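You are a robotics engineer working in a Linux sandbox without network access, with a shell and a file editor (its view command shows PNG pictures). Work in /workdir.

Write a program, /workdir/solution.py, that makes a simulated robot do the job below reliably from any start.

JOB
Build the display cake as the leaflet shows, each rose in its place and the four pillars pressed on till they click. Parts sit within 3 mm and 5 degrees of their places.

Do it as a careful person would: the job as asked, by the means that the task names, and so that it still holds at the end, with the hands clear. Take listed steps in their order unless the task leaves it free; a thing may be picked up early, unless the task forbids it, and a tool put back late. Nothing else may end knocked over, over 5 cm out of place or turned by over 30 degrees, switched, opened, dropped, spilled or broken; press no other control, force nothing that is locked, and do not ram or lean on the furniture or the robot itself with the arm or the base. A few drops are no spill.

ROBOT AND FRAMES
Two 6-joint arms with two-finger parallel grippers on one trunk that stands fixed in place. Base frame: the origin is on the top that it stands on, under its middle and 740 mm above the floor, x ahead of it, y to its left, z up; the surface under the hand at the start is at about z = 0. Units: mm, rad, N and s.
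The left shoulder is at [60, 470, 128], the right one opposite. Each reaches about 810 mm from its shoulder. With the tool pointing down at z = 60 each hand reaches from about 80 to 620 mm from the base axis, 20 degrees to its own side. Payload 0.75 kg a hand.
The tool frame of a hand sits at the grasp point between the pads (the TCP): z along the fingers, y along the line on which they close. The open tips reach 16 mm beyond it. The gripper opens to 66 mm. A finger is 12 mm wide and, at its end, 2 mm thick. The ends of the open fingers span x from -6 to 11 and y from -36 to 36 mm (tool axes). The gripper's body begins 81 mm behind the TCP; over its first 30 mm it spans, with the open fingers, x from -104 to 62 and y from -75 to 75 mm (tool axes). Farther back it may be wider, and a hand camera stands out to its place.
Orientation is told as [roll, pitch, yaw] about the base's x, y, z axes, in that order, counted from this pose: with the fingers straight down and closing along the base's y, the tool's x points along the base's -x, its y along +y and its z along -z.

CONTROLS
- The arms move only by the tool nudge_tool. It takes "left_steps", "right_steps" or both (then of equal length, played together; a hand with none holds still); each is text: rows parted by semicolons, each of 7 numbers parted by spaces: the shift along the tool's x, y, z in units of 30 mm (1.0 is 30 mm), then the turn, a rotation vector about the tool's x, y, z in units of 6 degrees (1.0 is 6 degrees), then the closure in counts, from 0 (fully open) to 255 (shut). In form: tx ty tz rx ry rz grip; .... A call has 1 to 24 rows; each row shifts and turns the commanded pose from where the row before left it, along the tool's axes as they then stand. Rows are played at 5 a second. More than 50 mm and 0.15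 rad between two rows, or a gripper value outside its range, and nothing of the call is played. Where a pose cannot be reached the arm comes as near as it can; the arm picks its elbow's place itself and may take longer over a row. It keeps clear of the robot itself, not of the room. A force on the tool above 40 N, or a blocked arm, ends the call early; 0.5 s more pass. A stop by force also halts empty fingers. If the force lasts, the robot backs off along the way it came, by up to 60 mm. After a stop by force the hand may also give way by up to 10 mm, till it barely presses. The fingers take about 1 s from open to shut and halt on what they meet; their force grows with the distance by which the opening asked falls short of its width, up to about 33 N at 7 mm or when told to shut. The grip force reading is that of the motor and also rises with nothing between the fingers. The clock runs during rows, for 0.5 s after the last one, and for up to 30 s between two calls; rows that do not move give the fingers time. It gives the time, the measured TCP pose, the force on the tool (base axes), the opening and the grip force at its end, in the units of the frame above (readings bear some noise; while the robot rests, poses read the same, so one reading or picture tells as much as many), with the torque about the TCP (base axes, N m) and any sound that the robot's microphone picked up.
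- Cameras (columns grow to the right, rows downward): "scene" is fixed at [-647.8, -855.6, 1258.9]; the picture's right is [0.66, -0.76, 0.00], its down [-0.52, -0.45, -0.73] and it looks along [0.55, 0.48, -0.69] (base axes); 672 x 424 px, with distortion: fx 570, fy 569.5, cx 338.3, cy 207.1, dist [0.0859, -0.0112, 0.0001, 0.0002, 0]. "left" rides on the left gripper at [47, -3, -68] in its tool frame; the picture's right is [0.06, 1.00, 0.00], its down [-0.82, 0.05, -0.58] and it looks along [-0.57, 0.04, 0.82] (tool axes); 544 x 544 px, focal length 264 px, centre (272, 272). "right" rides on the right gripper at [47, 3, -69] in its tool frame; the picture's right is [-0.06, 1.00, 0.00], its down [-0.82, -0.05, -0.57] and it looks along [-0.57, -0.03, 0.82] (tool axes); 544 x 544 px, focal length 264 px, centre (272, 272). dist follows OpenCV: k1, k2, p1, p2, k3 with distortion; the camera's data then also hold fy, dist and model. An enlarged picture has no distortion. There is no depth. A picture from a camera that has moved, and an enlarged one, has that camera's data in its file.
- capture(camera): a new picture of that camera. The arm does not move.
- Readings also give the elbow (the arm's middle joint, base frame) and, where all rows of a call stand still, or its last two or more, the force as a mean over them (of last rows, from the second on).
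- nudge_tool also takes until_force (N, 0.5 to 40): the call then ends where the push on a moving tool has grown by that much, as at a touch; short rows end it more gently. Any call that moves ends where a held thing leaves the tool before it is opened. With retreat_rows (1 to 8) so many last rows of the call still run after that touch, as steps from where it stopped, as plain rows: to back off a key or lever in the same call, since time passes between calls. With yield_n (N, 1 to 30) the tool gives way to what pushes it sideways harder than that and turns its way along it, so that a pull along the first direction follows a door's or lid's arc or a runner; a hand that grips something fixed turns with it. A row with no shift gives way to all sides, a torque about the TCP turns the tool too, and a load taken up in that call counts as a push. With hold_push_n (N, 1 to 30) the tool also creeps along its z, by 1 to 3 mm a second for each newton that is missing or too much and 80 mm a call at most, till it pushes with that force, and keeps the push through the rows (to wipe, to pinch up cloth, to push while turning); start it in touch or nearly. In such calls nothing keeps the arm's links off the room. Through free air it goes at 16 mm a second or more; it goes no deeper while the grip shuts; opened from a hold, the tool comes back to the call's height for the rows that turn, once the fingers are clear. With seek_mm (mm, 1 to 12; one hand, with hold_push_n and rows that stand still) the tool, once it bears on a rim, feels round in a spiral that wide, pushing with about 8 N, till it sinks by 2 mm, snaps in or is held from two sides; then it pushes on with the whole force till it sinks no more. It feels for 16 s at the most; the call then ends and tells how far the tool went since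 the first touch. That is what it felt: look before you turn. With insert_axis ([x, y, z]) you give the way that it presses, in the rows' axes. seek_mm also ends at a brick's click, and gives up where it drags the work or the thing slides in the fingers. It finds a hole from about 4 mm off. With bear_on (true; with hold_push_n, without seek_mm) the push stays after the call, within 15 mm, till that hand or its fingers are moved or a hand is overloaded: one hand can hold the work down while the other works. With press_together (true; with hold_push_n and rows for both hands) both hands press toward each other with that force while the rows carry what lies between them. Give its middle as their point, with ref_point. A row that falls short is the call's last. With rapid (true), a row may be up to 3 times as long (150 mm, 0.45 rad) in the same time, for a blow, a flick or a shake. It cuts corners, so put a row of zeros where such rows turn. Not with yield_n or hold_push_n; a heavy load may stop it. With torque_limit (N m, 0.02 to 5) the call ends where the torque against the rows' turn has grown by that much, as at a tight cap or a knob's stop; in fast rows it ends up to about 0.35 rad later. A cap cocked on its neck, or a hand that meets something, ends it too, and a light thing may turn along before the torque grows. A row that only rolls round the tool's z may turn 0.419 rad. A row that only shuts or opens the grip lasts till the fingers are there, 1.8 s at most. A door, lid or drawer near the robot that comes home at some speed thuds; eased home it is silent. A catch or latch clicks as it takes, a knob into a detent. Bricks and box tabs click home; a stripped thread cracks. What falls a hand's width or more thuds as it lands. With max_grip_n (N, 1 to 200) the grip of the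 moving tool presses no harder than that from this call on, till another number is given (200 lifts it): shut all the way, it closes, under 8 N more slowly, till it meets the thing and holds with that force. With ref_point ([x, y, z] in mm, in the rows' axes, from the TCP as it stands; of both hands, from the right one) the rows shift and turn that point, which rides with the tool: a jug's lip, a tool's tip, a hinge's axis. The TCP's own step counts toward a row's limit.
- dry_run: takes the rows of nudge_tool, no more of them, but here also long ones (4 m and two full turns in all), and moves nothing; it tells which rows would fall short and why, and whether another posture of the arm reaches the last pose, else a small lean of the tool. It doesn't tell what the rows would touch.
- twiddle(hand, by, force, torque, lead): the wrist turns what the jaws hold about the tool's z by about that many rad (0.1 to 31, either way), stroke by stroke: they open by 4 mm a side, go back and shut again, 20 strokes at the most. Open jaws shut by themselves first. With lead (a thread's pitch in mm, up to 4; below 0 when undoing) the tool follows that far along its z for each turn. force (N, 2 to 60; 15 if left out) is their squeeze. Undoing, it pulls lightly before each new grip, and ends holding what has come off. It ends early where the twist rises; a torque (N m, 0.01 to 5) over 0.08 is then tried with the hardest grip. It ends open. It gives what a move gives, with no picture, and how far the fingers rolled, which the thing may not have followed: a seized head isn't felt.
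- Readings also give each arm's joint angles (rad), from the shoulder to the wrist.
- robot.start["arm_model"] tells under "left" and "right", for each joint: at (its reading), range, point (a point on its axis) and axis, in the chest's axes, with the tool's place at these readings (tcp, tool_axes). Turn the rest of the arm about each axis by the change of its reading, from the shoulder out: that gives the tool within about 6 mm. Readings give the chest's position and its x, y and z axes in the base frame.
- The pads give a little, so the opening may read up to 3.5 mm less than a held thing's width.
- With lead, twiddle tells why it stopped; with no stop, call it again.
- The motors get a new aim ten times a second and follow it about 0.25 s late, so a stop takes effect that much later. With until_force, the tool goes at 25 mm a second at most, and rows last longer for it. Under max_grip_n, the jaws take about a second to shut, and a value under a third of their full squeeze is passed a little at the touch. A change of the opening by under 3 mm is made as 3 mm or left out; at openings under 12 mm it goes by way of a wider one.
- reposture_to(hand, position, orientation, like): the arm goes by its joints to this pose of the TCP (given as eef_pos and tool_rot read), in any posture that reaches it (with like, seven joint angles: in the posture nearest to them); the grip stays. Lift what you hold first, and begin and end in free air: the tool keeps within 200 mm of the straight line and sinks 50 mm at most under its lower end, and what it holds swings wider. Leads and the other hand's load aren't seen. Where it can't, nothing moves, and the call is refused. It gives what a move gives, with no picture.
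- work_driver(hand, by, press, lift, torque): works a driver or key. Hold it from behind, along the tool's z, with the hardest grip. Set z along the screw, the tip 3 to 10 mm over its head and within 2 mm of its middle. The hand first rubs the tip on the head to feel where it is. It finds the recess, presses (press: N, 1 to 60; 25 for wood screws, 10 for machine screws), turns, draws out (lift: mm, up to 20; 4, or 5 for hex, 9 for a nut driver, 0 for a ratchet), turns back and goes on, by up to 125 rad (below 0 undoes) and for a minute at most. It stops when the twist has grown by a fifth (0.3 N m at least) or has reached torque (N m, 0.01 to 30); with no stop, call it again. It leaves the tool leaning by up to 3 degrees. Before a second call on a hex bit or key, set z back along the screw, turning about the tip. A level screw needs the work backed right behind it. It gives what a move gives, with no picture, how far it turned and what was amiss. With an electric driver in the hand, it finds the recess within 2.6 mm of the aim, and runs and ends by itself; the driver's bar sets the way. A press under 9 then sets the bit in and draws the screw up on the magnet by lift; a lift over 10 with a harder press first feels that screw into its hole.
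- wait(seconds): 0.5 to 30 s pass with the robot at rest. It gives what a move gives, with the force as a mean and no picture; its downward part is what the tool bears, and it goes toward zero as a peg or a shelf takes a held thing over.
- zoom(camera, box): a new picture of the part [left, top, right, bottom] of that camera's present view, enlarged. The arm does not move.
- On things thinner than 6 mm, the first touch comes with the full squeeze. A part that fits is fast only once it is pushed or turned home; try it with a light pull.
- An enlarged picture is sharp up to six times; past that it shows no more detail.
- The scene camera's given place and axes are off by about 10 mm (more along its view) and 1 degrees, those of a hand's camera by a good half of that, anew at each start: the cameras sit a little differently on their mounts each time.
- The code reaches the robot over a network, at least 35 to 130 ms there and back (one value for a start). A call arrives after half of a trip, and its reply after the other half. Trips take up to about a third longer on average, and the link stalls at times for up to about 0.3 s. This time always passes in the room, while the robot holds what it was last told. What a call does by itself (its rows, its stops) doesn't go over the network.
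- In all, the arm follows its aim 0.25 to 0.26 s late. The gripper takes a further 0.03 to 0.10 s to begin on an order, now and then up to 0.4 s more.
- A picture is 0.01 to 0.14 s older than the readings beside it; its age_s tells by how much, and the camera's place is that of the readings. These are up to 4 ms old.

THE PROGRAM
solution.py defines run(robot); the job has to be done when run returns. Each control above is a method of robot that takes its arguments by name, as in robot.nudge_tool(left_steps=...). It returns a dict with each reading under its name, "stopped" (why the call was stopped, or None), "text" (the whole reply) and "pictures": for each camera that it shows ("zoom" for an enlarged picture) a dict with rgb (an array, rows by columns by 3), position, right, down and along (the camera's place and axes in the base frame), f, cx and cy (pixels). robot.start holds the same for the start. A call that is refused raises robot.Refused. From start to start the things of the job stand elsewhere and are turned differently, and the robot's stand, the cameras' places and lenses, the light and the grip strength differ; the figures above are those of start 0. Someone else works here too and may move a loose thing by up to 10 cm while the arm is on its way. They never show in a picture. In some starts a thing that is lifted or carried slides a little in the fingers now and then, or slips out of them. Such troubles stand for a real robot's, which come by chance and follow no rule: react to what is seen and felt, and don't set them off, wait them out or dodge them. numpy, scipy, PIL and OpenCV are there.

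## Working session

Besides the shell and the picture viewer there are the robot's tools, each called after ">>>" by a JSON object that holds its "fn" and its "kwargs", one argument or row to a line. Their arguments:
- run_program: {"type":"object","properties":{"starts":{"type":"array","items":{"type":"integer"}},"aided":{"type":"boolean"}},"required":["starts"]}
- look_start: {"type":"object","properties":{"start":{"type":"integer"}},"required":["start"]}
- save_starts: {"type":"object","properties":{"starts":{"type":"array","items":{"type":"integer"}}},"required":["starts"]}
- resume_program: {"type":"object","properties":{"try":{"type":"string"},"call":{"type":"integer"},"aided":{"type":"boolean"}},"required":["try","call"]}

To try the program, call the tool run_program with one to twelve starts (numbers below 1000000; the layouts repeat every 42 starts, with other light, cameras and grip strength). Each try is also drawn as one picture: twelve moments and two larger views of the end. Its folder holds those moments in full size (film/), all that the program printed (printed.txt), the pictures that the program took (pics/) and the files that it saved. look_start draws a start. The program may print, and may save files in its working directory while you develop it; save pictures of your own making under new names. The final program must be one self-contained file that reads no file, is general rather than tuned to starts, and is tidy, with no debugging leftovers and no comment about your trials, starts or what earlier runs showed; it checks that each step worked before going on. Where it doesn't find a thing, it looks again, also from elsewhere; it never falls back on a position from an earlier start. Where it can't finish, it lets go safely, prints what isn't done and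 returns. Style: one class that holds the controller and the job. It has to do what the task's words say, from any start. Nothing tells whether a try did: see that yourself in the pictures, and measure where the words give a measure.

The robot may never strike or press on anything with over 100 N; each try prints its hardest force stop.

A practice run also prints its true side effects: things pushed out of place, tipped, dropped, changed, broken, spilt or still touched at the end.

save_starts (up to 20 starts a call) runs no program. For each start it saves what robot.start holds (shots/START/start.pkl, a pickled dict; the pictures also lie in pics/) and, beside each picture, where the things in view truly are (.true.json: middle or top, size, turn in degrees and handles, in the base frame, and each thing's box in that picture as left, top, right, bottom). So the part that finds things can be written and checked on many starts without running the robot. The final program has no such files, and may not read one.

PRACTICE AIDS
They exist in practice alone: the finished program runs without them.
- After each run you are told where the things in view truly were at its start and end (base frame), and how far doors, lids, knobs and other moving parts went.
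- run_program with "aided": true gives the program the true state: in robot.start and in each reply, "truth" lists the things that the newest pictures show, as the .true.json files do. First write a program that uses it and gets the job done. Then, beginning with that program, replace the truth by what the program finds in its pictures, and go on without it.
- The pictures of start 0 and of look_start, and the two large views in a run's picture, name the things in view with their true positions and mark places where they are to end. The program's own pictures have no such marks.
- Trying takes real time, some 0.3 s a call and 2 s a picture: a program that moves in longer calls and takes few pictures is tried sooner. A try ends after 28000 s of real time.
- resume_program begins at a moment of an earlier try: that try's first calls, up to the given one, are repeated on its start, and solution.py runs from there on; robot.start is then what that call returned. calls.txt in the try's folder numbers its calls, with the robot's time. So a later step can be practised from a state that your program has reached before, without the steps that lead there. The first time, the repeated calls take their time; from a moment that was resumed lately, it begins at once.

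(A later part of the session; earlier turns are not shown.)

```bash
cd /workdir; cat src/c_vision.py src/d_finding.py
```

```text
# -------------------------------------------------------------------- vision
# A view is a picture (rgb) with the camera's pose (x right, y down, z along),
# its focal length f and its principal point (centre).

# Colour: hue, hue tolerance, least and most saturation, least and most value.
COLOURS = {
    "table": (185, 35, 0.22, 1.0, 8, 255),
    "white": (0, 180, 0.0, 0.22, 28, 255),
    "pearl": (35, 180, 0.0, 0.35, 28, 255),
    "ivory": (40, 40, 0.0, 0.4, 22, 255),
    "brown": (8, 24, 0.22, 0.66, 14, 170),
    "red": (354, 16, 0.62, 1.0, 14, 255),
    "pink": (335, 22, 0.22, 0.68, 35, 255),
    "yellow": (52, 22, 0.5, 1.0, 20, 255),
    "gold": (52, 32, 0.3, 1.0, 20, 255),
    "board": (65, 45, 0.25, 1.0, 14, 255),
    "wood": (38, 24, 0.14, 0.68, 40, 255),
    "green": (115, 42, 0.3, 1.0, 10, 200),
    "hole": (0, 180, 0.0, 1.0, 0, 75),
}


def hsv(rgb):
    return cv2.cvtColor(np.ascontiguousarray(rgb, np.float32), cv2.COLOR_RGB2HSV)


def has_colour(image, colour):
    """Which pixels of an HSV image have the named colour."""
    hue, tolerance, pale, strong, dark, bright = COLOURS[colour]
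    h, s, v = np.moveaxis(image, -1, 0)
    if colour in ("gold", "wood"):
        pale = np.where(v > 235, 0.03, pale)
    if colour == "ivory":
        tolerance = np.where(s < 0.22, 180, tolerance)
    return ((abs((h - hue + 180) % 360 - 180) <= tolerance) & (s >= pale) & (s <= strong)
            & (v >= dark) & (v <= bright + (bright == 255) * 99))


def project(view, points):
    """Pixels and depths of points."""
    local = (points - view.pose[:3, 3]) @ view.pose[:3, :3]
    depth = np.maximum(local[..., Z], 2.0)
    return view.centre + view.f * local[..., :2] / depth[..., None], depth


def on_level(view, pixels, height):
    """Where the rays of pixels meet a level plane; rays that miss it end far away."""
    pixels = np.asarray(pixels, float)
    rays = np.concatenate([(pixels - view.centre) / view.f, np.ones_like(pixels[..., :1])], -1) @ view.pose[:3, :3].T
    return view.pose[:3, 3] + rays * (height - view.pose[Z, 3]) / np.minimum(rays[..., Z:], -1e-3)


def sample(image, pixels):
    """Image values at pixels (rows, columns, 2)."""
    pixels = (pixels - 0.5).astype(np.float32)
    return cv2.remap(image, pixels[..., 0], pixels[..., 1], cv2.INTER_LINEAR, borderMode=cv2.BORDER_REPLICATE)


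def lookup(image, pixels):
    rows, columns = image.shape[:2]
    return image[np.clip(pixels[..., 1], 0, rows - 1).astype(int), np.clip(pixels[..., 0], 0, columns - 1).astype(int)]


def covers(shape, eye):
    """For each pair of pieces, whether the first is in front of the second as seen from a point."""
    middles, halves = np.array([p.middle for p in shape]), np.array([p.half for p in shape])
    rise, distance = middles[:, None, Z] - middles[:, Z], length(middles[:, :2] - eye[:2]) - halves[:, X]
    stacked = abs(rise) >= halves[:, None, Z] + halves[:, Z] - 0.5
    tops = middles[:, Z] + halves[:, Z]
    return np.where(stacked, (rise > 0) == (eye[Z] > np.minimum(tops[:, None], tops)), distance[:, None] < distance)


def draw(view, shape, pose):
    """Index of the piece seen at each pixel (-1: none), and each piece's outline points."""
    labels, outlines = np.full(view.rgb.shape[:2], -1), []
    in_front = np.c_[covers(shape, (inverse(pose) @ view.pose)[:3, 3]), np.ones(len(shape), bool)]
    for index, solid in enumerate(shape):
        pixels, depth = project(view, carry(pose, solid.points))
        pixels = np.clip(pixels, -3e4, 3e4)
        hull = cv2.convexHull(pixels.astype(np.float32), returnPoints=False)[:, 0]
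        outlines.append(solid.points[hull])
        low, high = np.clip([pixels.min(0), pixels.max(0) + 1], 0, len(labels)).astype(int)
        window = labels[low[Y]:high[Y], low[X]:high[X]]
        if window.size and depth.max() > 2:
            filled = cv2.fillConvexPoly(np.zeros(window.shape, np.uint8),
                                        np.round((pixels[hull] - low - 0.5) * 16).astype(np.int32), 1, shift=4)
            window[(filled > 0) & in_front[index, window]] = index
    return labels, outlines


def outline_points(view, shape, pose):
    """Points of a shape's visible outline, with outward picture normals and piece indices."""
    labels, outlines = draw(view, shape, pose)
    colours = np.array([p.colour for p in shape] + ["background"])
    found = []
    for index, corners in enumerate(outlines):
        corners = np.vstack([corners, corners[:1]])
        pixels = project(view, carry(pose, corners))[0]
        way = np.r_[0, np.cumsum(length(np.diff(pixels, axis=0)) + 1e-6)]
        count = int(np.clip(way[-1] / 5, 16, 110))
        at = np.interp((np.arange(count) + 0.5) / count * way[-1], way, np.arange(len(way)))
        side, part = at.astype(int), (at % 1)[:, None]
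        points = corners[side] * (1 - part) + corners[side + 1] * part
        spots = project(view, carry(pose, points))[0]
        normals = unit(pixels[side + 1] - pixels[side])[:, ::-1] * (1, -1)
        normals *= np.sign(np.sum(normals * (spots - pixels.mean(0)), 1))[:, None]
        outside = lookup(labels, spots + 2.5 * normals)
        keep = ((lookup(labels, spots - 1.5 * normals) == index) & (colours[index] != "none")
                & (colours[outside] != colours[index]) & (colours[outside] != "none")
                & (spots.min(1) > 4) & (spots.max(1) < len(labels) - 4) & ~lookup(view.hidden, spots))
        found.append((points[keep], normals[keep], np.full(keep.sum(), index)))
    return [np.concatenate(column) for column in zip(*found)]


def find_edges(view, shape, pose, reach):
    """Looks for the picture's edges within reach (mm) of a shape's outline."""
    points, normals, pieces = outline_points(view, shape, pose)
    spots, depth = project(view, carry(pose, points))
    slack = np.array([p.slack for p in shape])[pieces]
    edges = Record(view=view, points=points, normals=normals, pieces=pieces, slack=slack, spots=spots,
                   size=depth / view.f, found=np.zeros(len(points), bool))
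    if not len(points):
        return edges
    steps, side = np.arange(-20, 21), 4
    step = np.maximum((reach + slack) / edges.size / 14, 0.5)
    line = spots[:, None] + (steps * step[:, None])[..., None] * normals[:, None]
    along = (normals[:, ::-1] * (1, -1) * step[:, None])[:, None]
    profile = sum(sample(view.rgb, line + k * along) for k in (-1.5, 0, 1.5)) / 3
    tones, inside = hsv(profile), np.zeros(profile.shape[:2], bool)
    for index in set(pieces):
        inside[pieces == index] = has_colour(tones[pieces == index], shape[index].colour)
    soft = np.log(profile + 25)
    change = soft[:, side + 1:1 - side] - soft[:, side - 1:-side - 1]
    contrast = length(change - 0.7 * change.mean(-1, keepdims=True))
    score = (np.minimum(contrast, 0.15 + 0.2 * contrast) * inside[:, :-2 * side]
             * np.where(inside[:, 2 * side:], 0.35, 1) * np.exp(-0.5 * (steps[side:-side] / 14) ** 2))
    best, rows = score.argmax(1), np.arange(len(points))
    window = profile[rows[:, None], best[:, None] + np.arange(2 * side + 1)] ** 2.2
    span = window[:, :1] - window[:, -1:]
    share = np.clip(np.sum((window - window[:, -1:]) * span, -1) / (np.sum(span ** 2, -1) + 1e-9), 0, 1)
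    edges.spots = spots + ((steps[best] + share.sum(1) - 0.5) * step)[:, None] * normals
    edges.found = (score[rows, best] > 0.015) & ~lookup(view.hidden, edges.spots)
    return edges


def edge_gaps(edges, pose):
    """Distances (mm) between a shape's outline and the edges found for it."""
    spots = project(edges.view, carry(pose, edges.points))[0]
    return np.sum((spots - edges.spots) * edges.normals, 1) * edges.size


def fit_pose(views, shape, pose, spread, reaches=(4, 2, 1, 0.6)):
    """Fits a shape's pose to views.

    spread tells how far the pose may be off: along and about the base's axes.
    Returns the pose and the share of its outline that lies on edges.
    """
    middle = shift(*middle_of(shape, pose))
    centred, spread, step = inverse(middle) @ pose, np.asarray(spread, float), np.zeros(6)

    def moved(x):
        return middle @ twist(x * spread) @ centred

    def residuals(x):
        return np.concatenate([(edge_gaps(e, moved(x)) / n)[e.found] for e, n in zip(edges, noise)])

    for reach in reaches:
        edges = [find_edges(view, shape, moved(step), reach) for view in views]
        noise = [0.2 * reach + 0.3 * e.size + e.slack for e in edges]
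        for _ in range(5):
            gaps = residuals(step)
            slopes = np.stack([residuals(step + d) - gaps for d in np.eye(6) * 1e-3], 1) * 1e3
            weighted = slopes.T * (0.3 / (1 + gaps ** 2))
            step = step - np.linalg.solve(weighted @ slopes + np.eye(6), weighted @ gaps + step)
    total = sum(len(e.points) for e in edges)
    return moved(step), np.sum(abs(residuals(step)) < 2) / max(total, 20)



# How far a guessed pose may be off, for a thing that rests on a level surface and for one that may not.
ON_SURFACE = (10, 10, 1.0, 0.02, 0.02, 0.4)
LEANING = (10, 10, 6, 0.25, 0.25, 0.4)


def camera_pose(picture):
    pose = shift(*picture["position"])
    axes = np.stack([picture["right"], picture["down"], picture["along"]], 1)
    pose[:3, :3] = Rotation.from_matrix(axes).as_matrix()
    return pose


def heading(pose):
    return np.arctan2(pose[Y, X], pose[X, X])


def azimuth_of(direction):
    return np.arctan2(direction[Y], direction[X]) / DEG


def tilt_of(pose):
    return np.arccos(np.clip(pose[Z, Z], -1, 1)) / DEG


def standing(pose):
    """The pose set level on the table, with its place and heading kept."""
    return shift(*pose[:2, 3]) @ turn(Z, heading(pose))


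def blobs(mask, least):
    """The connected patches of a mask with at least that many pixels, largest first."""
    labels = ndimage.label(mask)[0]
    sizes = np.bincount(labels.ravel())
    return [labels == i for i in np.argsort(-sizes) if i and sizes[i] >= least]


def pixels_of(mask):
    return np.argwhere(mask)[:, ::-1] + 0.5


def spot_cake(view, last_pose, brightness):
    """A first guess of the cake's pose, from its bright plate and sockets on the dark icing."""
    smooth = cv2.GaussianBlur(view.rgb, (0, 0), 1)
    icing, patches = smooth[..., 0] > 1.06 * smooth[..., 1], []
    for patch in blobs(has_colour(hsv(smooth), "white") & (smooth.min(2) > brightness) & ~view.hidden, 12)[:20]:
        patch = ndimage.binary_fill_holes(patch)
        away = cv2.distanceTransform((~patch).astype(np.uint8), cv2.DIST_L2, 3)
        rim = (away > 2.5) & (away < 5) & ~view.hidden
        if rim.any() and icing[rim].mean() > 0.55:
            patches.append((patch, (away > 0) & (away < 1.5) & ~view.hidden))
    if not patches or patches[0][0].sum() < 1500:
        return None
    rim = on_level(view, pixels_of(patches[0][1]), PLATE_TOP)[:, :2]
    *middle, radius = least_squares(lambda c: length(rim - c[:2]) - c[2], [*rim.mean(0), PLATE_RADIUS],
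                                    loss="cauchy", f_scale=2).x
    scale = (PLATE_RADIUS + 0.5) / radius
    spots = [(on_level(view, pixels_of(p).mean(0), TIER_TOP)[:2] - middle) * scale for p, _ in patches[1:]]
    if last_pose is None:
        headings, needed = np.arange(-180, 180) * DEG, 3
    else:
        headings, needed = heading(last_pose) + np.arange(-10, 11) * DEG, 2
    sockets = carry(turn(Z, headings), np.c_[SOCKETS, np.zeros(3)])[..., :2]
    misses = np.minimum(length(sockets[:, :, None] - np.array([(0, 0)] + spots)).min(2), 9)
    best = misses.sum(1).argmin()
    if np.sum(misses[best] < 9) < needed:
        return None
    eye = view.pose[:3, 3]
    return shift(*(eye + (np.r_[middle, PLATE_TOP] - eye) * scale)) @ shift(z=-PLATE_TOP) @ turn(Z, headings[best])


def measure_cake(view, last_pose):
    """The bare cake's pose as one view shows it, or None."""
    guesses = [spot_cake(view, last_pose, brightness) for brightness in (55, 100, 150, 200)]
    fits = [fit_pose([view], SHAPES["bottom tier"], guess, (30, 30, 30, 0.1, 0.1, 0.1), (9, 6, 4, 2, 1, 1))
            for guess in guesses if guess is not None]
    pose, quality = max(fits, key=lambda fit: fit[1], default=(None, 0))
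    return pose if quality > 0.6 else None


def trace_cake(views, shape, pose):
    """The cake's pose after it was moved from a pose by up to a hand's width, and the fit's quality."""
    def best(pieces, guesses, spread, reaches):
        return max((fit_pose(views, pieces, guess, spread, reaches) for guess in guesses), key=lambda fit: fit[1])

    steps = np.arange(-105, 106, 30)
    pose, _ = best(shape[:4], shift(*grid(steps, steps)) @ pose, (30, 30, 0.01, 1e-4, 1e-4, 1e-4), (25, 12, 6, 3))
    return best(shape, pose @ turn(Z, np.arange(0, 360, 6) * DEG), (2, 2, 0.01, 1e-4, 1e-4, 0.06), (5, 3, 2))


def white_balance(view, cake_pose):
    """Gains that make the cake's white plate neutral."""
    colours = view.rgb[(draw(view, SHAPES["bottom tier"], cake_pose)[0] == 3) & ~view.hidden]
    colours = colours[colours.max(1) <= max(243, np.percentile(colours.max(1), 3))]
    white = np.median(colours / colours.mean(1, keepdims=True), 0)
    return (1 / white).astype(np.float32)


def crop(view, point, width, size=96):
    """A small view of width (mm) round a point."""
    pixel, depth = project(view, point)
    scale = size * depth / (width * view.f)
    matrix = np.c_[np.eye(2) * scale, size / 2 - 0.5 - (pixel - 0.5) * scale]
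    smooth = cv2.GaussianBlur(view.rgb, (0, 0), max(0.4 / scale, 0.5))
    hidden = cv2.warpAffine(view.hidden.astype(np.uint8), matrix, (size, size), flags=cv2.INTER_NEAREST, borderValue=1)
    return Record(pose=view.pose, f=view.f * scale, centre=(view.centre - pixel) * scale + size / 2,
                  rgb=cv2.warpAffine(smooth, matrix, (size, size)), hidden=hidden > 0)


def colour_match(view, kind, pose):
    """How well a thing's colours match a small view, for each shift of its image."""
    shape, tones = SHAPES[kind], hsv(view.rgb)
    labels = draw(view, shape, pose)[0]
    colours = np.array([p.colour for p in shape] + ["background"])[labels]
    band = ndimage.binary_dilation(labels >= 0, iterations=4) & (labels < 0)
    foreign = 0.6 * has_colour(tones, LOOSE[kind].colour) + 0.4 * ~has_colour(tones, "table")
    pairs = [(np.where(view.hidden, 0, -foreign), 1.0 * band)]
    for colour in {p.colour for p in shape}:
        votes = np.where(has_colour(tones, colour), 1, -0.5 * has_colour(tones, "table"))
        pairs.append((np.where(view.hidden, 0.25, votes), 1.0 * (colours == colour)))
    return sum(cv2.filter2D(votes, -1, template, borderType=cv2.BORDER_CONSTANT)
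               for votes, template in pairs) / max(np.sum(labels >= 0), 1)


def outline_match(view, kind, pose):
    """How well a thing's outline matches the edges in a small view, for each shift of its image."""
    def directions(image, faint):
        across, down = (cv2.Sobel(image, -1, *order) for order in ((1, 0), (0, 1)))
        return np.array([across ** 2 - down ** 2, 2 * across * down]) / (across ** 2 + down ** 2 + faint ** 2)

    seen = directions(np.log(view.rgb.mean(2, dtype=float) + 25), 0.25) * ~view.hidden
    drawn = directions(cv2.GaussianBlur(1.0 * (draw(view, SHAPES[kind], pose)[0] >= 0), (0, 0), 0.7), 1.5)
    return sum(cv2.filter2D(edges, -1, template, borderType=cv2.BORDER_CONSTANT)
               for edges, template in zip(seen, drawn)) / (np.hypot(*drawn).sum() + 1)


def shows(view, shape, pose):
    """Whether a view has a free sight of most of a thing."""
    small = crop(view, middle_of(shape, pose), 1.8 * span_of(shape), 32)
    covered = draw(small, shape, pose)[0] >= 0
    return covered.sum() > 20 and small.hidden[covered].mean() < 0.4


def judge(views, kind, pose, spread):
    """Fits a guessed pose to views; the score (up to 1) joins outline and colours."""
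    shape = SHAPES[kind]
    pose, quality = fit_pose(views, shape, pose, spread, (9, 7) * (spread is LEANING) + (5, 3, 2, 1, 0.7))
    smalls = [crop(view, middle_of(shape, pose), 1.8 * span_of(shape)) for view in views]
    match = np.mean([colour_match(small, kind, pose)[48, 48] for small in smalls])
    is_usual = abs(tilt_of(pose) - LOOSE[kind].tilts[0]) < 10
    score = max(0.6 * match + 0.4 * quality, quality - 0.1) + 0.06 * is_usual
    return thing(kind, pose, score=score, is_sure=is_usual and score > 0.7)


def guesses_near(view, kind, point, level):
    """For each way in which a thing can rest, its likeliest poses near a point, with how well they match."""
    shape = SHAPES[kind]
    small, found = crop(view, point, 2.4 * span_of(shape)), []
    for tilt in LOOSE[kind].tilts:
        guesses = []
        for rest in resting(kind, tilt):
            height = level + middle_of(shape, rest)[Z]
            centred = shift(*on_level(small, (48, 48), height)[:2], level) @ rest
            match = colour_match(small, kind, centred) + 0.6 * outline_match(small, kind, centred)
            best = np.array(np.unravel_index(match.argmax(), match.shape))[::-1]
            guesses.append((match.max(), shift(*on_level(small, best, height)[:2], level) @ rest))
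        found += sorted(guesses, key=lambda guess: -guess[0])[:3]
    found.sort(key=lambda guess: -guess[0])
    return [guess for guess in found if guess[0] > found[0][0] - 0.3]


def spot(view, others, kind, level, allowed):
    """The things of a kind that a view shows resting at a level, at points that are allowed.

    Each guess also has to agree with those of the other views that show it.
    """
    shape, found = SHAPES[kind], []
    coloured = has_colour(hsv(cv2.GaussianBlur(view.rgb, (0, 0), 0.8)), LOOSE[kind].colour)
    coloured = ndimage.binary_opening(coloured & ~view.hidden, iterations=2)
    pixels = pixels_of(coloured)
    coloured[coloured] = allowed(on_level(view, pixels, level + 10))
    patches = blobs(coloured, 40)[:10]
    while patches:
        patch = patches.pop(0)
        point = on_level(view, pixels_of(patch).mean(0), level + 15)
        if not 0.05 < patch.sum() * (project(view, point)[1] / view.f / span_of(shape)) ** 2 < 5:
            continue
        guesses = guesses_near(view, kind, point, level)
        views = [view] + [other for other in others if shows(other, shape, guesses[0][1])][:2]
        fits = [judge(views, kind, pose, ON_SURFACE) for match, pose in guesses if match > 0.45]
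        best = max(fits, key=lambda fit: fit.score, default=None)
        if best and best.score > 0.5:
            found.append(best)
            covered = ndimage.binary_dilation(draw(view, shape, best.pose)[0] >= 0, iterations=3)
            patches += blobs(patch & ~covered, 40) if np.any(patch & covered) else []
    return found


def turned_to_pins(views, pose):
    """The upper plate's pose, turned about its axis to where the views show its pins."""
    def evidence(turned):
        edges = [find_edges(view, SHAPES["upper plate"], turned, 2) for view in views]
        return sum(np.sum((e.found & (e.pieces > 1)) / (1 + 4 * edge_gaps(e, turned) ** 2)) for e in edges)
    return max(pose @ turn(Z, np.arange(-45, 45, 1.5) * DEG), key=evidence)


def table_limits(views):
    """The least and the most x and y of the table top, as these views show it."""
    xs = np.arange(-895, 900, 10.0)
    cells, seen = np.stack([*np.meshgrid(xs, xs, indexing="ij"), np.zeros((len(xs),) * 2)], -1), False
    for view in views:
        pixels, depth = project(view, cells)
        tones = hsv(view.rgb)
        top = ndimage.binary_opening(has_colour(tones, "table") & (tones[..., 2] < 240) & ~view.hidden, iterations=3)
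        seen = seen | (lookup(top, pixels) & (depth > 50) & (abs(pixels / len(top) - 0.5).max(-1) < 0.5))
    top = blobs(ndimage.binary_opening(seen), 1)[0]
    return np.array([xs[top.sum(axis) > 12][[0, -1]] for axis in (1, 0)]).T


def spot_leaflet(views, low, high):
    """The leaflet's pose, from the line along which it stands on the table between two x."""
    feet = []
    for view in views:
        tones = hsv(view.rgb)
        paper = ndimage.binary_opening(has_colour(tones, "white") & (tones[..., 2] > 60) & ~view.hidden, iterations=2)
        table = ndimage.binary_opening(has_colour(tones, "table"), iterations=2)
        feet.append(on_level(view, pixels_of(paper & ndimage.binary_dilation(table, iterations=8)), 0))
    feet = np.vstack(feet)
    feet, best = feet[(feet[:, X] > low) & (feet[:, X] < high)], (0, None)
    for angle in np.arange(-30, 31) * DEG:
        local = carry(turn(Z, -angle), feet)
        taken, xs, ys = np.histogram2d(local[:, X], local[:, Y], (np.arange(0, 900, 6), np.arange(-900, 900, 10)))
        support = ndimage.uniform_filter1d(1.0 * (taken > 0), 42, axis=1)
        i, j = np.unravel_index(support.argmax(), support.shape)
        if support[i, j] > best[0]:
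            best = support[i, j], turn(Z, angle) @ shift(xs[i], ys[j]) @ turn(Y, LEAFLET_LEAN)
    if best[0] < 0.5:
        return None
    return fit_pose(views, SHAPES["leaflet"][:1], best[1], (15, 40, 0.5, 0.002, 0.002, 0.05), (30, 15, 8, 4, 3))[0]


def read_rose_order(view, leaflet):
    """The small roses from left to right, as the leaflet's view from above draws them."""
    across, up = np.meshgrid(np.arange(-5, -205, -0.25), np.arange(110, 6, -0.25))
    page = sample(view.rgb, project(view, carry(leaflet, np.stack([0 * up, across, up], -1)))[0])
    ink = ndimage.binary_opening(~has_colour(hsv(page), "white"), iterations=2)
    for patch in blobs(ndimage.binary_opening(ndimage.binary_fill_holes(ink), iterations=6), 8000):
        middle, radius = cv2.minEnclosingCircle(pixels_of(patch).astype(np.float32))
        if patch.sum() < 0.85 * np.pi * radius ** 2:
            continue
        votes = []
        for x, y in SOCKETS:
            icon = middle + (np.array([-y, -x]) + np.stack(np.meshgrid(*[np.arange(-8, 9)] * 2), -1)) * radius / 125
            tones = hsv(sample(page, icon))
            votes.append({kind: has_colour(tones, LOOSE[kind].colour).mean() for kind in SMALL_ROSES})
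        order = [max(vote, key=vote.get) for vote in votes]
        if len(set(order)) == 3:
            return order
    return None
```

```bash
cd /workdir; cat src/e_motion.py
```

```text
# ---------------------------------------------------------------- controller


class CakeBuilder:
    """Drives the two arms and builds the cake."""

    def __init__(self, robot):
        self.robot = robot
        self.random = np.random.default_rng(0)
        self.errors = {hand: np.zeros(17) for hand in HANDS}
        self.joints, self.opening, self.force, self.clicks, self.knocks = {}, {}, {}, 0, 0
        self.note(robot.start)
        self.command = dict(self.joints)
        self.trim = {hand: np.zeros(6) for hand in HANDS}
        self.closure = dict.fromkeys(HANDS, 0)
        self.held = dict.fromkeys(HANDS)
        self.mount = {hand: inverse(arm_links(hand, self.joints[hand])[2])
                      @ camera_pose(robot.start["pictures"][hand]) for hand in HANDS}
        self.balance = {hand: np.ones(3, np.float32) for hand in HANDS}
        self.table = np.array([(-100.0, -560.0), (600.0, 560.0)])
        self.things = [thing("fixtures", np.eye(4), FIXTURES), thing("unknown", np.eye(4), UNKNOWN_TABLE),
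                       thing("unknown", shift(x=395) @ turn(Y, LEAFLET_LEAN), UNKNOWN_LEAFLET)]
        self.cake, self.misfit, self.built, self.last_point = None, 0.0, [], np.array([140.0, 0.0, 0.0])
        self.claim, self.barred = dict.fromkeys(HANDS), {hand: [] for hand in HANDS}
        self.lens = {hand: robot.start["pictures"][hand] for hand in HANDS}

    # --- the arms as read and as they truly stand

    def note(self, reply):
        for hand in HANDS:
            tool = shift(*reply[hand + "_eef_pos"])
            tool[:3, :3] = Rotation.from_euler("xyz", reply[hand + "_tool_rot"]).as_matrix()
            self.joints[hand] = arm_joints(hand, tool @ DOWN)
            self.opening[hand] = reply[hand + "_opening"]
            self.force[hand] = np.array(reply[hand + "_contact_force"], float)
        self.reply, self.is_moving = reply, True
        self.clicks += any(sound in reply["text"] for sound in ("snap", "click"))
        self.knocks += "passed its limit" in reply["text"]

    def base_error(self, hand):
        shoulder = shift(*SHOULDER[hand])
        return shoulder @ twist(np.r_[self.errors[hand][6:11], 0]) @ inverse(shoulder)

    def links(self, hand, joints=None):
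        """True poses of upper arm, forearm and tool at these joint readings."""
        joints = self.joints[hand] if joints is None else joints
        base = self.base_error(hand)
        return [base @ link for link in arm_links(hand, joints + self.errors[hand][:6])]

    def tool(self, hand, joints=None):
        return self.links(hand, joints)[2]

    def eye(self, hand):
        """The camera's true pose in the tool frame."""
        return self.mount[hand] @ twist(self.errors[hand][11:])

    def joints_for(self, hand, tool):
        """Joint readings at which the tool truly has these pose(s)."""
        joints = arm_joints(hand, inverse(self.base_error(hand)) @ tool) - self.errors[hand][:6]
        joints[..., (3, 5)] = (joints[..., (3, 5)] + np.pi) % (2 * np.pi) - np.pi
        return joints

    # --- collisions

    def balls(self, hand, joints, opening=None):
        """Centres (..., n, 3) and radii of balls that fill an arm: load, fingers, hand, links.

        With an opening given, the hand is taken to be empty.
        """
        upper, fore, tool = self.links(hand, joints)
        fingers = finger_balls(opening or self.opening[hand])
        groups = [(tool, fingers), (tool, HAND_BALLS), (fore, FORE_BALLS), (upper, UPPER_BALLS)]
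        if self.held[hand] and not opening:
            groups.insert(0, (tool @ self.held[hand].pose, shape_balls(self.held[hand].shape)))
        return (np.concatenate([carry(pose, b[:, :3]) for pose, b in groups], -2),
                np.concatenate([b[:, 3] + 4 * (b[:, 3] > 12) for _, b in groups]))

    def thing_gaps(self, centres, radii, skip=()):
        """For each piece of each thing, how far each set of balls (n, balls, 3) is from it."""
        gaps = []
        for item in self.things:
            if among(item, skip):
                continue
            local = carry(inverse(item.pose), centres)
            low = np.min([p.middle - p.half for p in item.shape], 0) - FAR
            high = np.max([p.middle + p.half for p in item.shape], 0) + FAR
            rows, columns = np.nonzero(np.all((local > low - radii[:, None]) & (local < high + radii[:, None]), -1))
            for solid in item.shape if len(rows) else ():
                gap = np.full(len(centres), FAR)
                np.minimum.at(gap, rows, depth_outside(solid, local[rows, columns]) - radii[columns])
                gaps.append(gap)
        return gaps

    def other_balls(self, hand):
        """Balls that fill the other arm, also in the postures that it is about to take."""
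        other = OTHER[hand]
        joints = np.vstack([self.joints[other]] + (self.claim[other] or []))
        centres, radii = self.balls(other, joints)
        return centres.reshape(-1, 3), np.tile(radii, len(joints))

    def gaps(self, hand, joints, opening=None, skip=()):
        """Distances (obstacles, n) from the arm at joints (n, 6) to the table and all else.

        With an opening given, a grip is being planned: the load and the other arm are left out.
        """
        centres, radii = self.balls(hand, joints, opening)
        walls = np.minimum(self.table[1, :2] - centres[..., :2], centres[..., Y:Z] - self.table[0, Y]).min(-1)
        gaps = [(centres[..., Z] - radii).min(1), (walls - radii).min(1) - 5]
        gaps += self.thing_gaps(centres, radii, skip)
        links = len(FORE_BALLS) + len(UPPER_BALLS)
        own = length(centres[:, :-links - 3, None] - centres[:, None, -links:])
        gaps.append((own - radii[:-links - 3, None] - radii[-links:]).min((1, 2)) + 8)
        if not opening:
            others, sizes = self.other_balls(hand)
            room = cdist(centres.reshape(-1, 3), others) - sizes
            gaps.append((room.min(1).reshape(len(joints), -1) - radii).min(1) - 5)
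        return np.array(gaps)

    def strain(self, hand, tools, least=1.0, **options):
        """How awkward each tool pose is; infinite where it is out of reach or collides."""
        joints = self.joints_for(hand, tools).reshape(-1, 6)
        room = np.minimum(joints - JOINT_LOW, JOINT_HIGH - joints)
        cost, inside = np.full(len(joints), np.inf), room.min(1) > 0.015
        if inside.any():
            gaps = self.gaps(hand, joints[inside], **options)
            awkward = (np.sum(np.maximum(1 - gaps / 16, 0) ** 2, 0) * 2
                       + np.sum(np.maximum(1 - room[inside] / JOINT_MARGIN, 0) ** 2, 1)
                       + 0.1 * joints[inside, 3] ** 2 + 0.03 * joints[inside, 5] ** 2)
            cost[inside] = np.where(gaps.min(0) >= least, awkward, np.inf)
        return cost.reshape(tools.shape[:-2])

    # --- motion

    def rows(self, hand, path):
        poses = arm_links(hand, np.vstack([self.command[hand], path]))[2]
        steps = untwist(inverse(poses[:-1]) @ poses[1:]) / np.repeat([30, 6 * DEG], 3)
        return {hand + "_steps": "; ".join(" ".join(f"{v:.5f}" for v in step) + f" {self.closure[hand]}"
                                           for step in steps)}

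    def joint_line(self, hand, first, last, step):
        """Joint angles from first to last, with the tool moving about step (mm) between them."""
        probes = self.tool(hand, np.linspace(first, last, 9))
        moves = untwist(inverse(probes[:-1]) @ probes[1:])
        way = 8 * max(length(moves[:, :3]).max(), 260 * length(moves[:, 3:]).max())
        count = int(max(way, 220 * abs(last - first).max()) / step) + 1
        return np.linspace(first, last, count + 1)[1:]

    def play(self, hand, path, **options):
        """Plays commanded joint angles; tells whether the arm got through them."""
        for start in range(0, len(path), 24):
            rows = path[start:start + 24]
            try:
                self.note(self.robot.nudge_tool(**self.rows(hand, rows), **options))
            except self.robot.Refused:
                return False
            self.command[hand] = rows[-1]
            if self.reply["stopped"] or "out of reach" in self.reply["text"]:
                self.command[hand], self.trim[hand] = self.joints[hand], np.zeros(6)
                return False
        return True

    def permits(self, hand, tools):
        """Whether the robot's own guard lets the tool come to the last of these poses by way of the others."""
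        goals = np.clip(self.joints_for(hand, tools), JOINT_LOW, JOINT_HIGH)
        path = np.vstack([np.linspace(self.command[hand], goals[0], 9)[1:], goals[1:]])
        return f" {len(path)} (row" not in self.robot.dry_run(**self.rows(hand, path))["text"]

    def drive(self, hand, joints, step=30):
        """Moves the joints in a straight line to these readings."""
        return self.play(hand, self.joint_line(hand, self.command[hand], joints + self.trim[hand], step))

    def steer(self, hand, tool, step=12):
        """One short, straight move to a tool pose, allowing for the joints' friction."""
        now, goal = self.tool(hand), self.joints_for(hand, tool)
        count = int(apart(now, tool, 200) / step) + 1
        lead = self.trim[hand] + JOINT_FRICTION * np.tanh((goal - self.joints[hand]) / 0.002)
        done = self.play(hand, self.joints_for(hand, between(now, tool, count)) + lead)
        if done:
            self.trim[hand] = self.trim[hand] + 0.7 * np.clip(goal - self.joints[hand], -0.02, 0.02)
        return done

    def settle(self, hand, tool, within):
        """Steers to a tool pose until the fingers, or the foot of what they hold, are within that many mm.

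        Height counts less than the way across. Tells whether nothing stopped the arm.
        """
        def is_there():
            now, goal = self.tool(hand) @ tip, tool @ tip
            return length(np.r_[(now - goal)[:3, 3] * (1, 1, 0.35), 25 * untwist(inverse(now) @ goal)[3:]]) < within

        tip = self.held[hand].pose if self.held[hand] else np.eye(4)
        for _ in range(10):
            if is_there() and self.is_moving and within <= 1:
                self.rest(0.7)
            if is_there():
                break
            if not self.steer(hand, tool):
                return False
        return True

    def route(self, hand, goal):
        """Joint angles of the corners of a free way to the goal, or None."""
        start = self.joints[hand]
        ends = np.array([start, goal])
        tools = self.tool(hand, ends)
        at_ends = self.gaps(hand, ends) - 1
        if at_ends[:, 1].min() < -1.5 or np.any((goal < JOINT_LOW - 0.05) | (goal > JOINT_HIGH + 0.03)):
            return None
        raised = self.joints_for(hand, shift(z=[[30], [70], [130], [200]]) @ tools).reshape(-1, 6)
        for count in (0, 40, 200, 200, 200, 200):
            scattered = start + (goal - start) * self.random.random((count, 1))
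            scattered += self.random.normal((0, -0.3, 0, 0, 0, 0), (0.4, 0.35, 0.4, 0.4, 0.4, 0.4), (count, 6))
            nodes = np.clip(np.vstack([raised, scattered]), JOINT_LOW + 0.02, JOINT_HIGH - 0.02)
            nodes = np.vstack([ends, nodes[self.gaps(hand, nodes).min(0) > 12]])
            costs = cdist(nodes * JOINT_WEIGHT, nodes * JOINT_WEIGHT) + 0.15
            free = set()
            for _ in range(60):
                before, chain = dijkstra(costs, indices=0, return_predecessors=True)[1], [1]
                while chain[0] > 0:
                    chain.insert(0, before[chain[0]])
                if chain[0] < 0:
                    break
                for a, b in set(zip(chain, chain[1:])) - free:
                    line = self.joint_line(hand, nodes[a], nodes[b], 12)
                    away = cdist(self.tool(hand, line)[:, :3, 3], tools[:, :3, 3])
                    gaps = self.gaps(hand, line)
                    if (np.any(gaps.min(0) < np.minimum((at_ends.min(0) + 0.2 * away).min(1), 22))
                            or np.any(gaps[0] < np.minimum((at_ends[0] + 0.5 * away).min(1), 90))):
                        costs[a, b] = costs[b, a] = 0
                        break
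                    free.add((a, b))
                else:
                    return nodes[chain[1:]]
        return None

    def travel(self, hand, tool):
        """Takes the tool to a pose by a free way; tells whether it got there."""
        corners = self.route(hand, self.joints_for(hand, tool))
        if corners is None:
            return False
        return all(self.drive(hand, joints, 20 if self.held[hand] else 32) for joints in corners)

    def grip(self, hand, opening, force=200):
        self.closure[hand] = int(np.clip(255 * (1 - opening / FULL_OPENING), 0, 255))
        self.play(hand, np.array([self.command[hand]] * 2), max_grip_n=force)

    def rest(self, seconds):
        self.note(self.robot.wait(seconds=seconds))
        self.is_moving = False

    def park(self, hand):
        """Draws a hand back over its own side of the table, well above everything."""
        swing, reach, height = grid([20, 0, 35], [260, 220, 300], [330, 380])
        swing = SIDE[hand] * swing * DEG
        tools = shift(*SHOULDER[hand][:2], height) @ turn(Z, swing) @ shift(x=reach) @ DOWN
        if length(tools[:, :3, 3] - self.tool(hand)[:3, 3]).min() < 25:
            return True
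        order = np.argsort(self.strain(hand, tools, 15))
        if not any(self.travel(hand, tool) for tool in tools[order[:3]]):
            return False
        if self.closure[hand] and not self.held[hand]:
            self.grip(hand, FULL_OPENING)
        return True

    # --- pictures

    def look(self, hand, point=None, width=None):
        """A view from a hand's camera: all of it, or enlarged to width (mm) round a point."""
        if self.is_moving:
            self.rest(0.7)
        lens, pose = self.lens[hand], self.tool(hand) @ self.eye(hand)
        size = len(lens["rgb"])
        pixel, half = (0, 0), size // 2
        if point is not None:
            camera = Record(pose=pose, f=lens["f"], centre=np.array([lens["cx"], lens["cy"]]))
            pixel, depth = project(camera, point)
            half = int(np.clip(width / 2 * camera.f / depth, 46, half))
        u, v = (int(p) for p in np.clip(pixel, half, size - half))
        picture = self.robot.zoom(camera=hand, box=[u - half, v - half, u + half, v + half])["pictures"]["zoom"]
        return Record(hand=hand, joints=dict(self.joints), openings=dict(self.opening), pose=pose, f=picture["f"],
                      centre=np.array([picture["cx"], picture["cy"]]), rgb=picture["rgb"] * self.balance[hand])

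    def mask(self, view, point=None, skip=()):
        """The view with a mark on what the arms and the known things hide of a point, or else on all that they cover."""
        hidden = np.zeros(view.rgb.shape[:2], np.uint8)
        eye, bodies = view.pose[:3, 3], []
        for hand in HANDS:
            centres, radii = self.balls(hand, view.joints[hand])
            pixels, depths = project(view, centres)
            seen = (depths > 1.2 * radii + 4) & (radii > 12) & (abs(pixels).max(1) < 2e4)
            if point is not None:
                seen &= length(centres - eye) - radii < length(point - eye) + 5
            sizes = radii * view.f * length(centres - eye) / depths ** 2
            for pixel, size in zip(pixels[seen], sizes[seen]):
                cv2.circle(hidden, tuple(int(p) for p in pixel), int(size), 1, -1)
            tool, held = self.tool(hand, view.joints[hand]), self.held[hand]
            bodies.append((finger_shape(view.openings[hand] - 1), tool))
            if held and not among(held, skip):
                bodies.append((held.shape, tool @ held.pose))
        for item in self.things:
            if among(item, skip):
                continue
            shape = item.shape
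            if point is not None:
                way = carry(inverse(item.pose), [point, point + unit(eye - point)])
                shape = [p for p in shape if np.diff(depth_outside(p, way))[0] < 0]
            bodies += [(shape, item.pose)] if shape else []
        for shape, pose in bodies:
            hidden[draw(view, shape, pose)[0] >= 0] = 1
        return Record(**{**vars(view), "hidden": cv2.dilate(hidden, np.ones((5, 5), np.uint8)) > 0})

    def aims(self, hand, point, distance, elevation, azimuth, roll, pitch):
        """Tool poses from which the camera sees a point (angles in degrees)."""
        return (shift(*point) @ turn(Z, azimuth * DEG) @ turn(Y, (elevation - 90) * DEG) @ shift(z=distance) @ DOWN
                @ turn(Z, (90 + roll) * DEG) @ turn(X, pitch * DEG) @ inverse(self.eye(hand)))

    # --- calibration

    def find_cake(self, hand, sightings):
        """Looks at the middle of the table, and ever farther from it, until a view shows the cake."""
        for spread in range(0, 120, 10):
            point = np.r_[self.random.normal(self.cake.pose[:2, 3] if self.cake else (310, 0), spread), 60]
            tools = self.aims(hand, point, *grid([330, 380], [55, 70], SIDE[hand] * np.r_[30:80:15], [0], [16]))
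            costs = self.strain(hand, tools, 25)
            if (np.isfinite(costs.min()) and self.travel(hand, tools[costs.argmin()])
                    and self.sight_cake(self.look(hand), sightings)):
                return True
        return False

    def calibrate(self, hand, sightings):
        """Looks at the cake from many postures and learns the arm's errors from that."""
        low, high = (190, 30, -180, -70, -8), (380, 88, 180, 70, 14)
        drawn = self.random.uniform(low, high, (1500, 5)).T
        tools = self.aims(hand, self.cake.pose[:3, 3] + (0, 0, 70), *drawn)
        tools = tools[self.strain(hand, tools, 25) < 1.2]
        postures, chosen = self.joints_for(hand, tools), [self.joints[hand]]
        for _ in range(CALIBRATION_VIEWS):
            chosen.append(postures[cdist(postures * POSTURE_WEIGHT, np.array(chosen) * POSTURE_WEIGHT).min(1).argmax()])
        tools = list(self.tool(hand, np.array(chosen[1:])))
        while tools:
            away = length((self.joints_for(hand, np.array(tools)) - self.joints[hand]) * JOINT_WEIGHT)
            if self.travel(hand, tools.pop(away.argmin())):
                known = sum(s.hand == hand for s in sightings) > 2
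                self.sight_cake(self.look(hand, self.cake.pose[:3, 3] + (0, 0, 60), 280 if known else 350), sightings)
        return sum(s.hand == hand for s in sightings) >= 5

    def sight_cake(self, view, sightings):
        """Measures the cake in a view, if it is seen, and brings arms and cake into line with all such views."""
        view = self.mask(view, skip=self.things)
        pose = measure_cake(view, self.cake and self.cake.pose)
        if pose is None:
            return False
        if not any(s.hand == view.hand for s in sightings):
            self.balance[view.hand] = self.balance[view.hand] * white_balance(view, pose)
        if not self.cake:
            self.cake = thing("bottom tier", standing(pose))
        sightings.append(Record(hand=view.hand, joints=view.joints[view.hand], cake=inverse(view.pose) @ pose))
        start, top = self.cake.pose, shift(z=PLATE_TOP)

        def residuals(x):
            self.errors = dict(zip(HANDS, x[:34].reshape(2, 17) * ERROR_SPREAD))
            self.cake.pose = start @ shift(x[34], x[35]) @ turn(Z, x[36] / 100)
            gaps = [x[:34]]
            for hand in {s.hand for s in sightings}:
                joints, cakes = map(np.array, zip(*[(s.joints, s.cake) for s in sightings if s.hand == hand]))
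                off = untwist(inverse(self.cake.pose @ top) @ self.tool(hand, joints) @ self.eye(hand) @ cakes @ top)
                off = (off / (0.25, 0.25, 0.3, 0.002, 0.002, 0.0015)).ravel()
                gaps.append(off / (1 + off ** 2 / 9) ** 0.25)
            return np.concatenate(gaps)

        guess = np.r_[np.ravel([self.errors[hand] / ERROR_SPREAD for hand in HANDS]), 0, 0, 0]
        self.misfit = np.sum(residuals(least_squares(residuals, guess, max_nfev=12).x) ** 2)
        return True
```

```bash
cd /workdir; cat src/f_survey.py src/h_job.py src/z_run.py
```

```text
    # --- getting to know the table

    def prepare(self):
        """Calibrates both arms on the cake; begins anew if the views disagree, as when it is moved meanwhile."""
        for hand in HANDS:
            self.grip(hand, FULL_OPENING)
        for limit in (300, 600, np.inf):
            self.cake, self.errors, sightings = None, {hand: np.zeros(17) for hand in HANDS}, []
            if (all(self.park(OTHER[hand]) and self.find_cake(hand, sightings) and self.calibrate(hand, sightings)
                    for hand in HANDS) and self.park("right") and self.find_cake("left", sightings)
                    and self.misfit < limit):
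                self.things.append(self.cake)
                self.built.append(self.cake)
                return True
        return False

    def known(self, *kinds):
        return [item for item in self.things if item.kind in kinds]

    def forget(self, items):
        self.things = [item for item in self.things if not among(item, items)]

    def on_table(self, points):
        low = np.maximum(self.table[0] + 15, (-20, -np.inf))
        return np.all((points[..., :2] > low) & (points[..., :2] < self.table[1] - 15), -1)

    def take_viewpoint(self, hand, point, distance, elevation, azimuth=(-180, 180), pitch=(0, 10), across=None,
                       clear=20, skip=()):
        """Moves a hand to where its camera has a free sight, clear mm wide, of a point.

        The ranges are in mm and degrees; across is an azimuth to look square to, as far as can be.
        """
        low, high = np.transpose([distance, elevation, azimuth, (-40, 40), pitch])
        drawn = self.random.uniform(low, high, (900, 5)).T
        tools = self.aims(hand, point, *drawn)
        costs = self.strain(hand, tools, 10) + 0.3 * length((self.joints_for(hand, tools) - self.joints[hand])
                                                            * JOINT_WEIGHT)
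        if across is not None:
            costs += 1.5 * np.cos((drawn[2] - across) * DEG) ** 2
        good = np.argsort(costs)[:min(np.isfinite(costs).sum(), 150)]
        if not len(good):
            return False
        costs = costs[good] + 3 * self.blocked(hand, tools[good], point, clear, skip)
        return any(self.travel(hand, tool) for tool in tools[good[np.argsort(costs)[:3]]])

    def blocked(self, hand, tools, point, clear, skip):
        """How far (0 to 1 and more) things and the other arm reach into the sight of a point."""
        eyes = (tools @ self.eye(hand))[:, :3, 3]
        share = np.linspace(0.08, 0.9, 20)
        line, radii = point + share[:, None] * (eyes - point)[:, None], clear * (1 - share)
        others, sizes = self.other_balls(hand)
        arm = (cdist(line.reshape(-1, 3), others[sizes > 0]) - sizes[sizes > 0]).min(1).reshape(len(eyes), -1)
        gaps = self.thing_gaps(line, radii, [*skip, *self.known("unknown")]) + [(arm - radii).min(1)]
        return np.sum(np.maximum(-np.array(gaps), 0), 0) / clear

    def overview(self, hand, x, y):
        """A wide view of the table round a point, or None."""
        if self.take_viewpoint(hand, np.array([x, y, 20.0]), (310, 380), (60, 88), pitch=(8, 18), clear=80):
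            return self.look(hand)
        return None

    def loose(self, *kinds):
        return [item for item in self.known(*kinds or LOOSE) if not among(item, self.built)]

    def missing(self, kind):
        return LOOSE[kind].count - len(self.known(kind)) - sum(bool(h) and h.kind == kind for h in self.held.values())

    def adopt(self, fits):
        """Adds the best of these finds to the known things, as long as such things are missing."""
        for fit in sorted(fits, key=lambda fit: -fit.score):
            middle = middle_of(fit.shape, fit.pose)
            if self.missing(fit.kind) and all(length(middle - middle_of(item.shape, item.pose)) > 18
                                              for item in self.loose() + self.known(fit.kind)):
                self.things.append(fit)

    def collect(self, views):
        """Adds to the known things all the missing ones that these views show on the table."""
        for kind in filter(self.missing, LOOSE):
            masked = [self.mask(view, skip=self.known("unknown")) for view in views]
            self.adopt([fit for i, view in enumerate(masked)
                        for fit in spot(view, masked[:i] + masked[i + 1:], kind, 0, self.on_table)])

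    def showing(self, views, item):
        """Those of the views that have a free sight of a thing, with a mark on what is in front of it."""
        middle = middle_of(item.shape, item.pose)
        masked = [self.mask(view, middle, [item]) for view in views
                  if abs(project(view, middle)[0] / len(view.rgb) - 0.5).max() < 0.5]
        return [view for view in masked if shows(view, item.shape, item.pose)]

    def spot_near(self, views, kind, points):
        """Finds of a thing that lies on or leans against others, near one of some points of their surfaces."""
        bare = [self.mask(view, skip=self.known(*TOPS)) for view in views]
        guesses = [guess for point in points for view in bare
                   for guess in guesses_near(view, kind, point + (0, 0, 15), point[Z])[:3]]
        fits = []
        for _, pose in sorted(guesses, key=lambda guess: -guess[0])[:40]:
            masked = self.showing(views, thing(kind, pose))
            if len(masked) > 1:
                fits.append(judge(masked, kind, pose, LEANING))
        core = [(0, 0, 0.7 * corners(SHAPES[kind])[:, Z].max())]
        return [fit for fit in fits if fit.score > 0.55
                and np.min(self.thing_gaps(carry(fit.pose[None], core), np.zeros(1)), initial=FAR) > 0]

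    def review(self, views):
        """Brings the loose things up to date with views: someone may have moved them."""
        for item in self.loose():
            masked = self.showing(views, item)
            if masked:
                fit = judge(masked, item.kind, item.pose, ON_SURFACE)
                item.pose = fit.pose
                if fit.score < 0.5:
                    self.forget([item])
        self.collect(views)

    def survey(self):
        """Finds the table's edges, the leaflet and the loose things."""
        views = []
        for hand in HANDS:
            for x, y in ((140, 140), (190, 340), (400, 400), (450, 190)):
                views.append(self.overview(hand, x, -SIDE[hand] * y))
            self.park(hand)
        views = [self.mask(view, skip=self.known("unknown")) for view in views if view]
        self.table = table_limits(views)
        leaflet = spot_leaflet(views, self.cake.pose[X, 3], self.table[1, X] - 60)
        if leaflet is None:
            return False
        self.things.append(thing("leaflet", leaflet))
        self.collect(views)
        self.forget(self.known("unknown"))
        return True

    def read_leaflet(self):
        """The order of the small roses, or None."""
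        leaflet = self.known("leaflet")[0]
        panel = carry(leaflet.pose, [(0, -105, 55)])[0]
        hand = "left" if panel[Y] > 0 else "right"
        facing = heading(leaflet.pose) / DEG
        for _ in range(5):
            if self.take_viewpoint(hand, panel, (220, 330), (25, 55), (facing - 35, facing + 35), clear=50,
                                   skip=[leaflet]):
                order = read_rose_order(self.look(hand, panel, 200), leaflet.pose)
                if order:
                    return order
        return None


    # --- the job

    def add(self, kind, place):
        """Puts a part of a kind in its place (in the cake's frame); tells whether it sits there."""
        item, self.barred, self.knocks = None, {hand: [] for hand in HANDS}, 0
        for _ in range(14):
            if self.knocks > 2:
                break
            seat = self.cake.pose @ place
            item = item or self.locate(kind, seat)
            move = item and self.plan(item, seat)
            is_held = move and self.pick(item, move)
            if item and not move:
                self.push_clear(item)
            if move and not is_held:
                self.barred[move.hand].append((item.pose @ move.grip, 2))
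            item = hands = None
            if not is_held:
                continue
            if move.is_final:
                hands = self.fit_part(move.hand, place)
            else:
                self.put_down(move.hand, move.target)
            if not hands:
                if self.held[move.hand] and self.holds(move.hand):
                    self.barred[move.hand].append((move.target @ move.grip, 1))
                self.give_up(move.hand)
                continue
            item = self.let_go(move.hand)
            item.pose, quality = self.measure_over_cake(hands, item, item.pose)
            if kind == "pillar" or (quality > 0.45 and self.sits(item.pose, place, kind)):
                self.built.append(item)
                return True
            if quality <= 0.45:
                self.forget([item])
                item, self.last_point = None, seat[:3, 3]
        return False

    def over(self, height):
        """A place over the part that was fitted last, at a height of the cake."""
        return shift(*(inverse(self.cake.pose) @ self.built[-1].pose)[:2, 3], height)

    def steps(self, order):
        """The leaflet's steps: which part goes where, in the cake's frame."""
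        yield "red rose", shift(z=PLATE_TOP - STEM)
        for kind, socket in zip(order, SOCKETS):
            yield kind, shift(*socket, TIER_TOP + 0.75 - STEM)
        for peg in sorted(PEGS, key=lambda peg: -length(carry(self.cake.pose, [(*peg, 0)])[0] - SHOULDER["right"])):
            yield "pillar", shift(*peg, PLATE_TOP)
        yield "upper plate", shift(z=PLATE_TOP + PILLAR_HEIGHT - PIN)
        yield "top tier", self.over(PLATE_TOP + PILLAR_HEIGHT + UPPER_PLATE)
        yield "topper", self.over(PLATE_TOP + PILLAR_HEIGHT + UPPER_PLATE + TOP_TIER - PLUG)

    def build(self):
        """Does the job, step by step; returns what isn't done."""
        if not self.prepare():
            return "all of it, since the bottom tier wasn't found"
        if not any(self.survey() for _ in range(3)):
            return "all of it, since the leaflet wasn't found"
        order = self.read_leaflet()
        if not order:
            return "all of it, since the leaflet couldn't be read"
        for kind, place in self.steps(order):
            if not self.add(kind, place):
                return f"fitting the {kind}, and the steps after it"
        return None

    def run(self):
        """Builds the cake, then frees the hands and draws them back."""
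        try:
            undone = self.build()
        except self.robot.Refused as refusal:
            undone = f"the rest of the job, since the robot refused a call ({refusal})"
        for hand in HANDS:
            self.give_up(hand)
            self.park(hand)
        print(f"Not done: {undone}." if undone else "The cake is built.")


def run(robot):
    CakeBuilder(robot).run()
```

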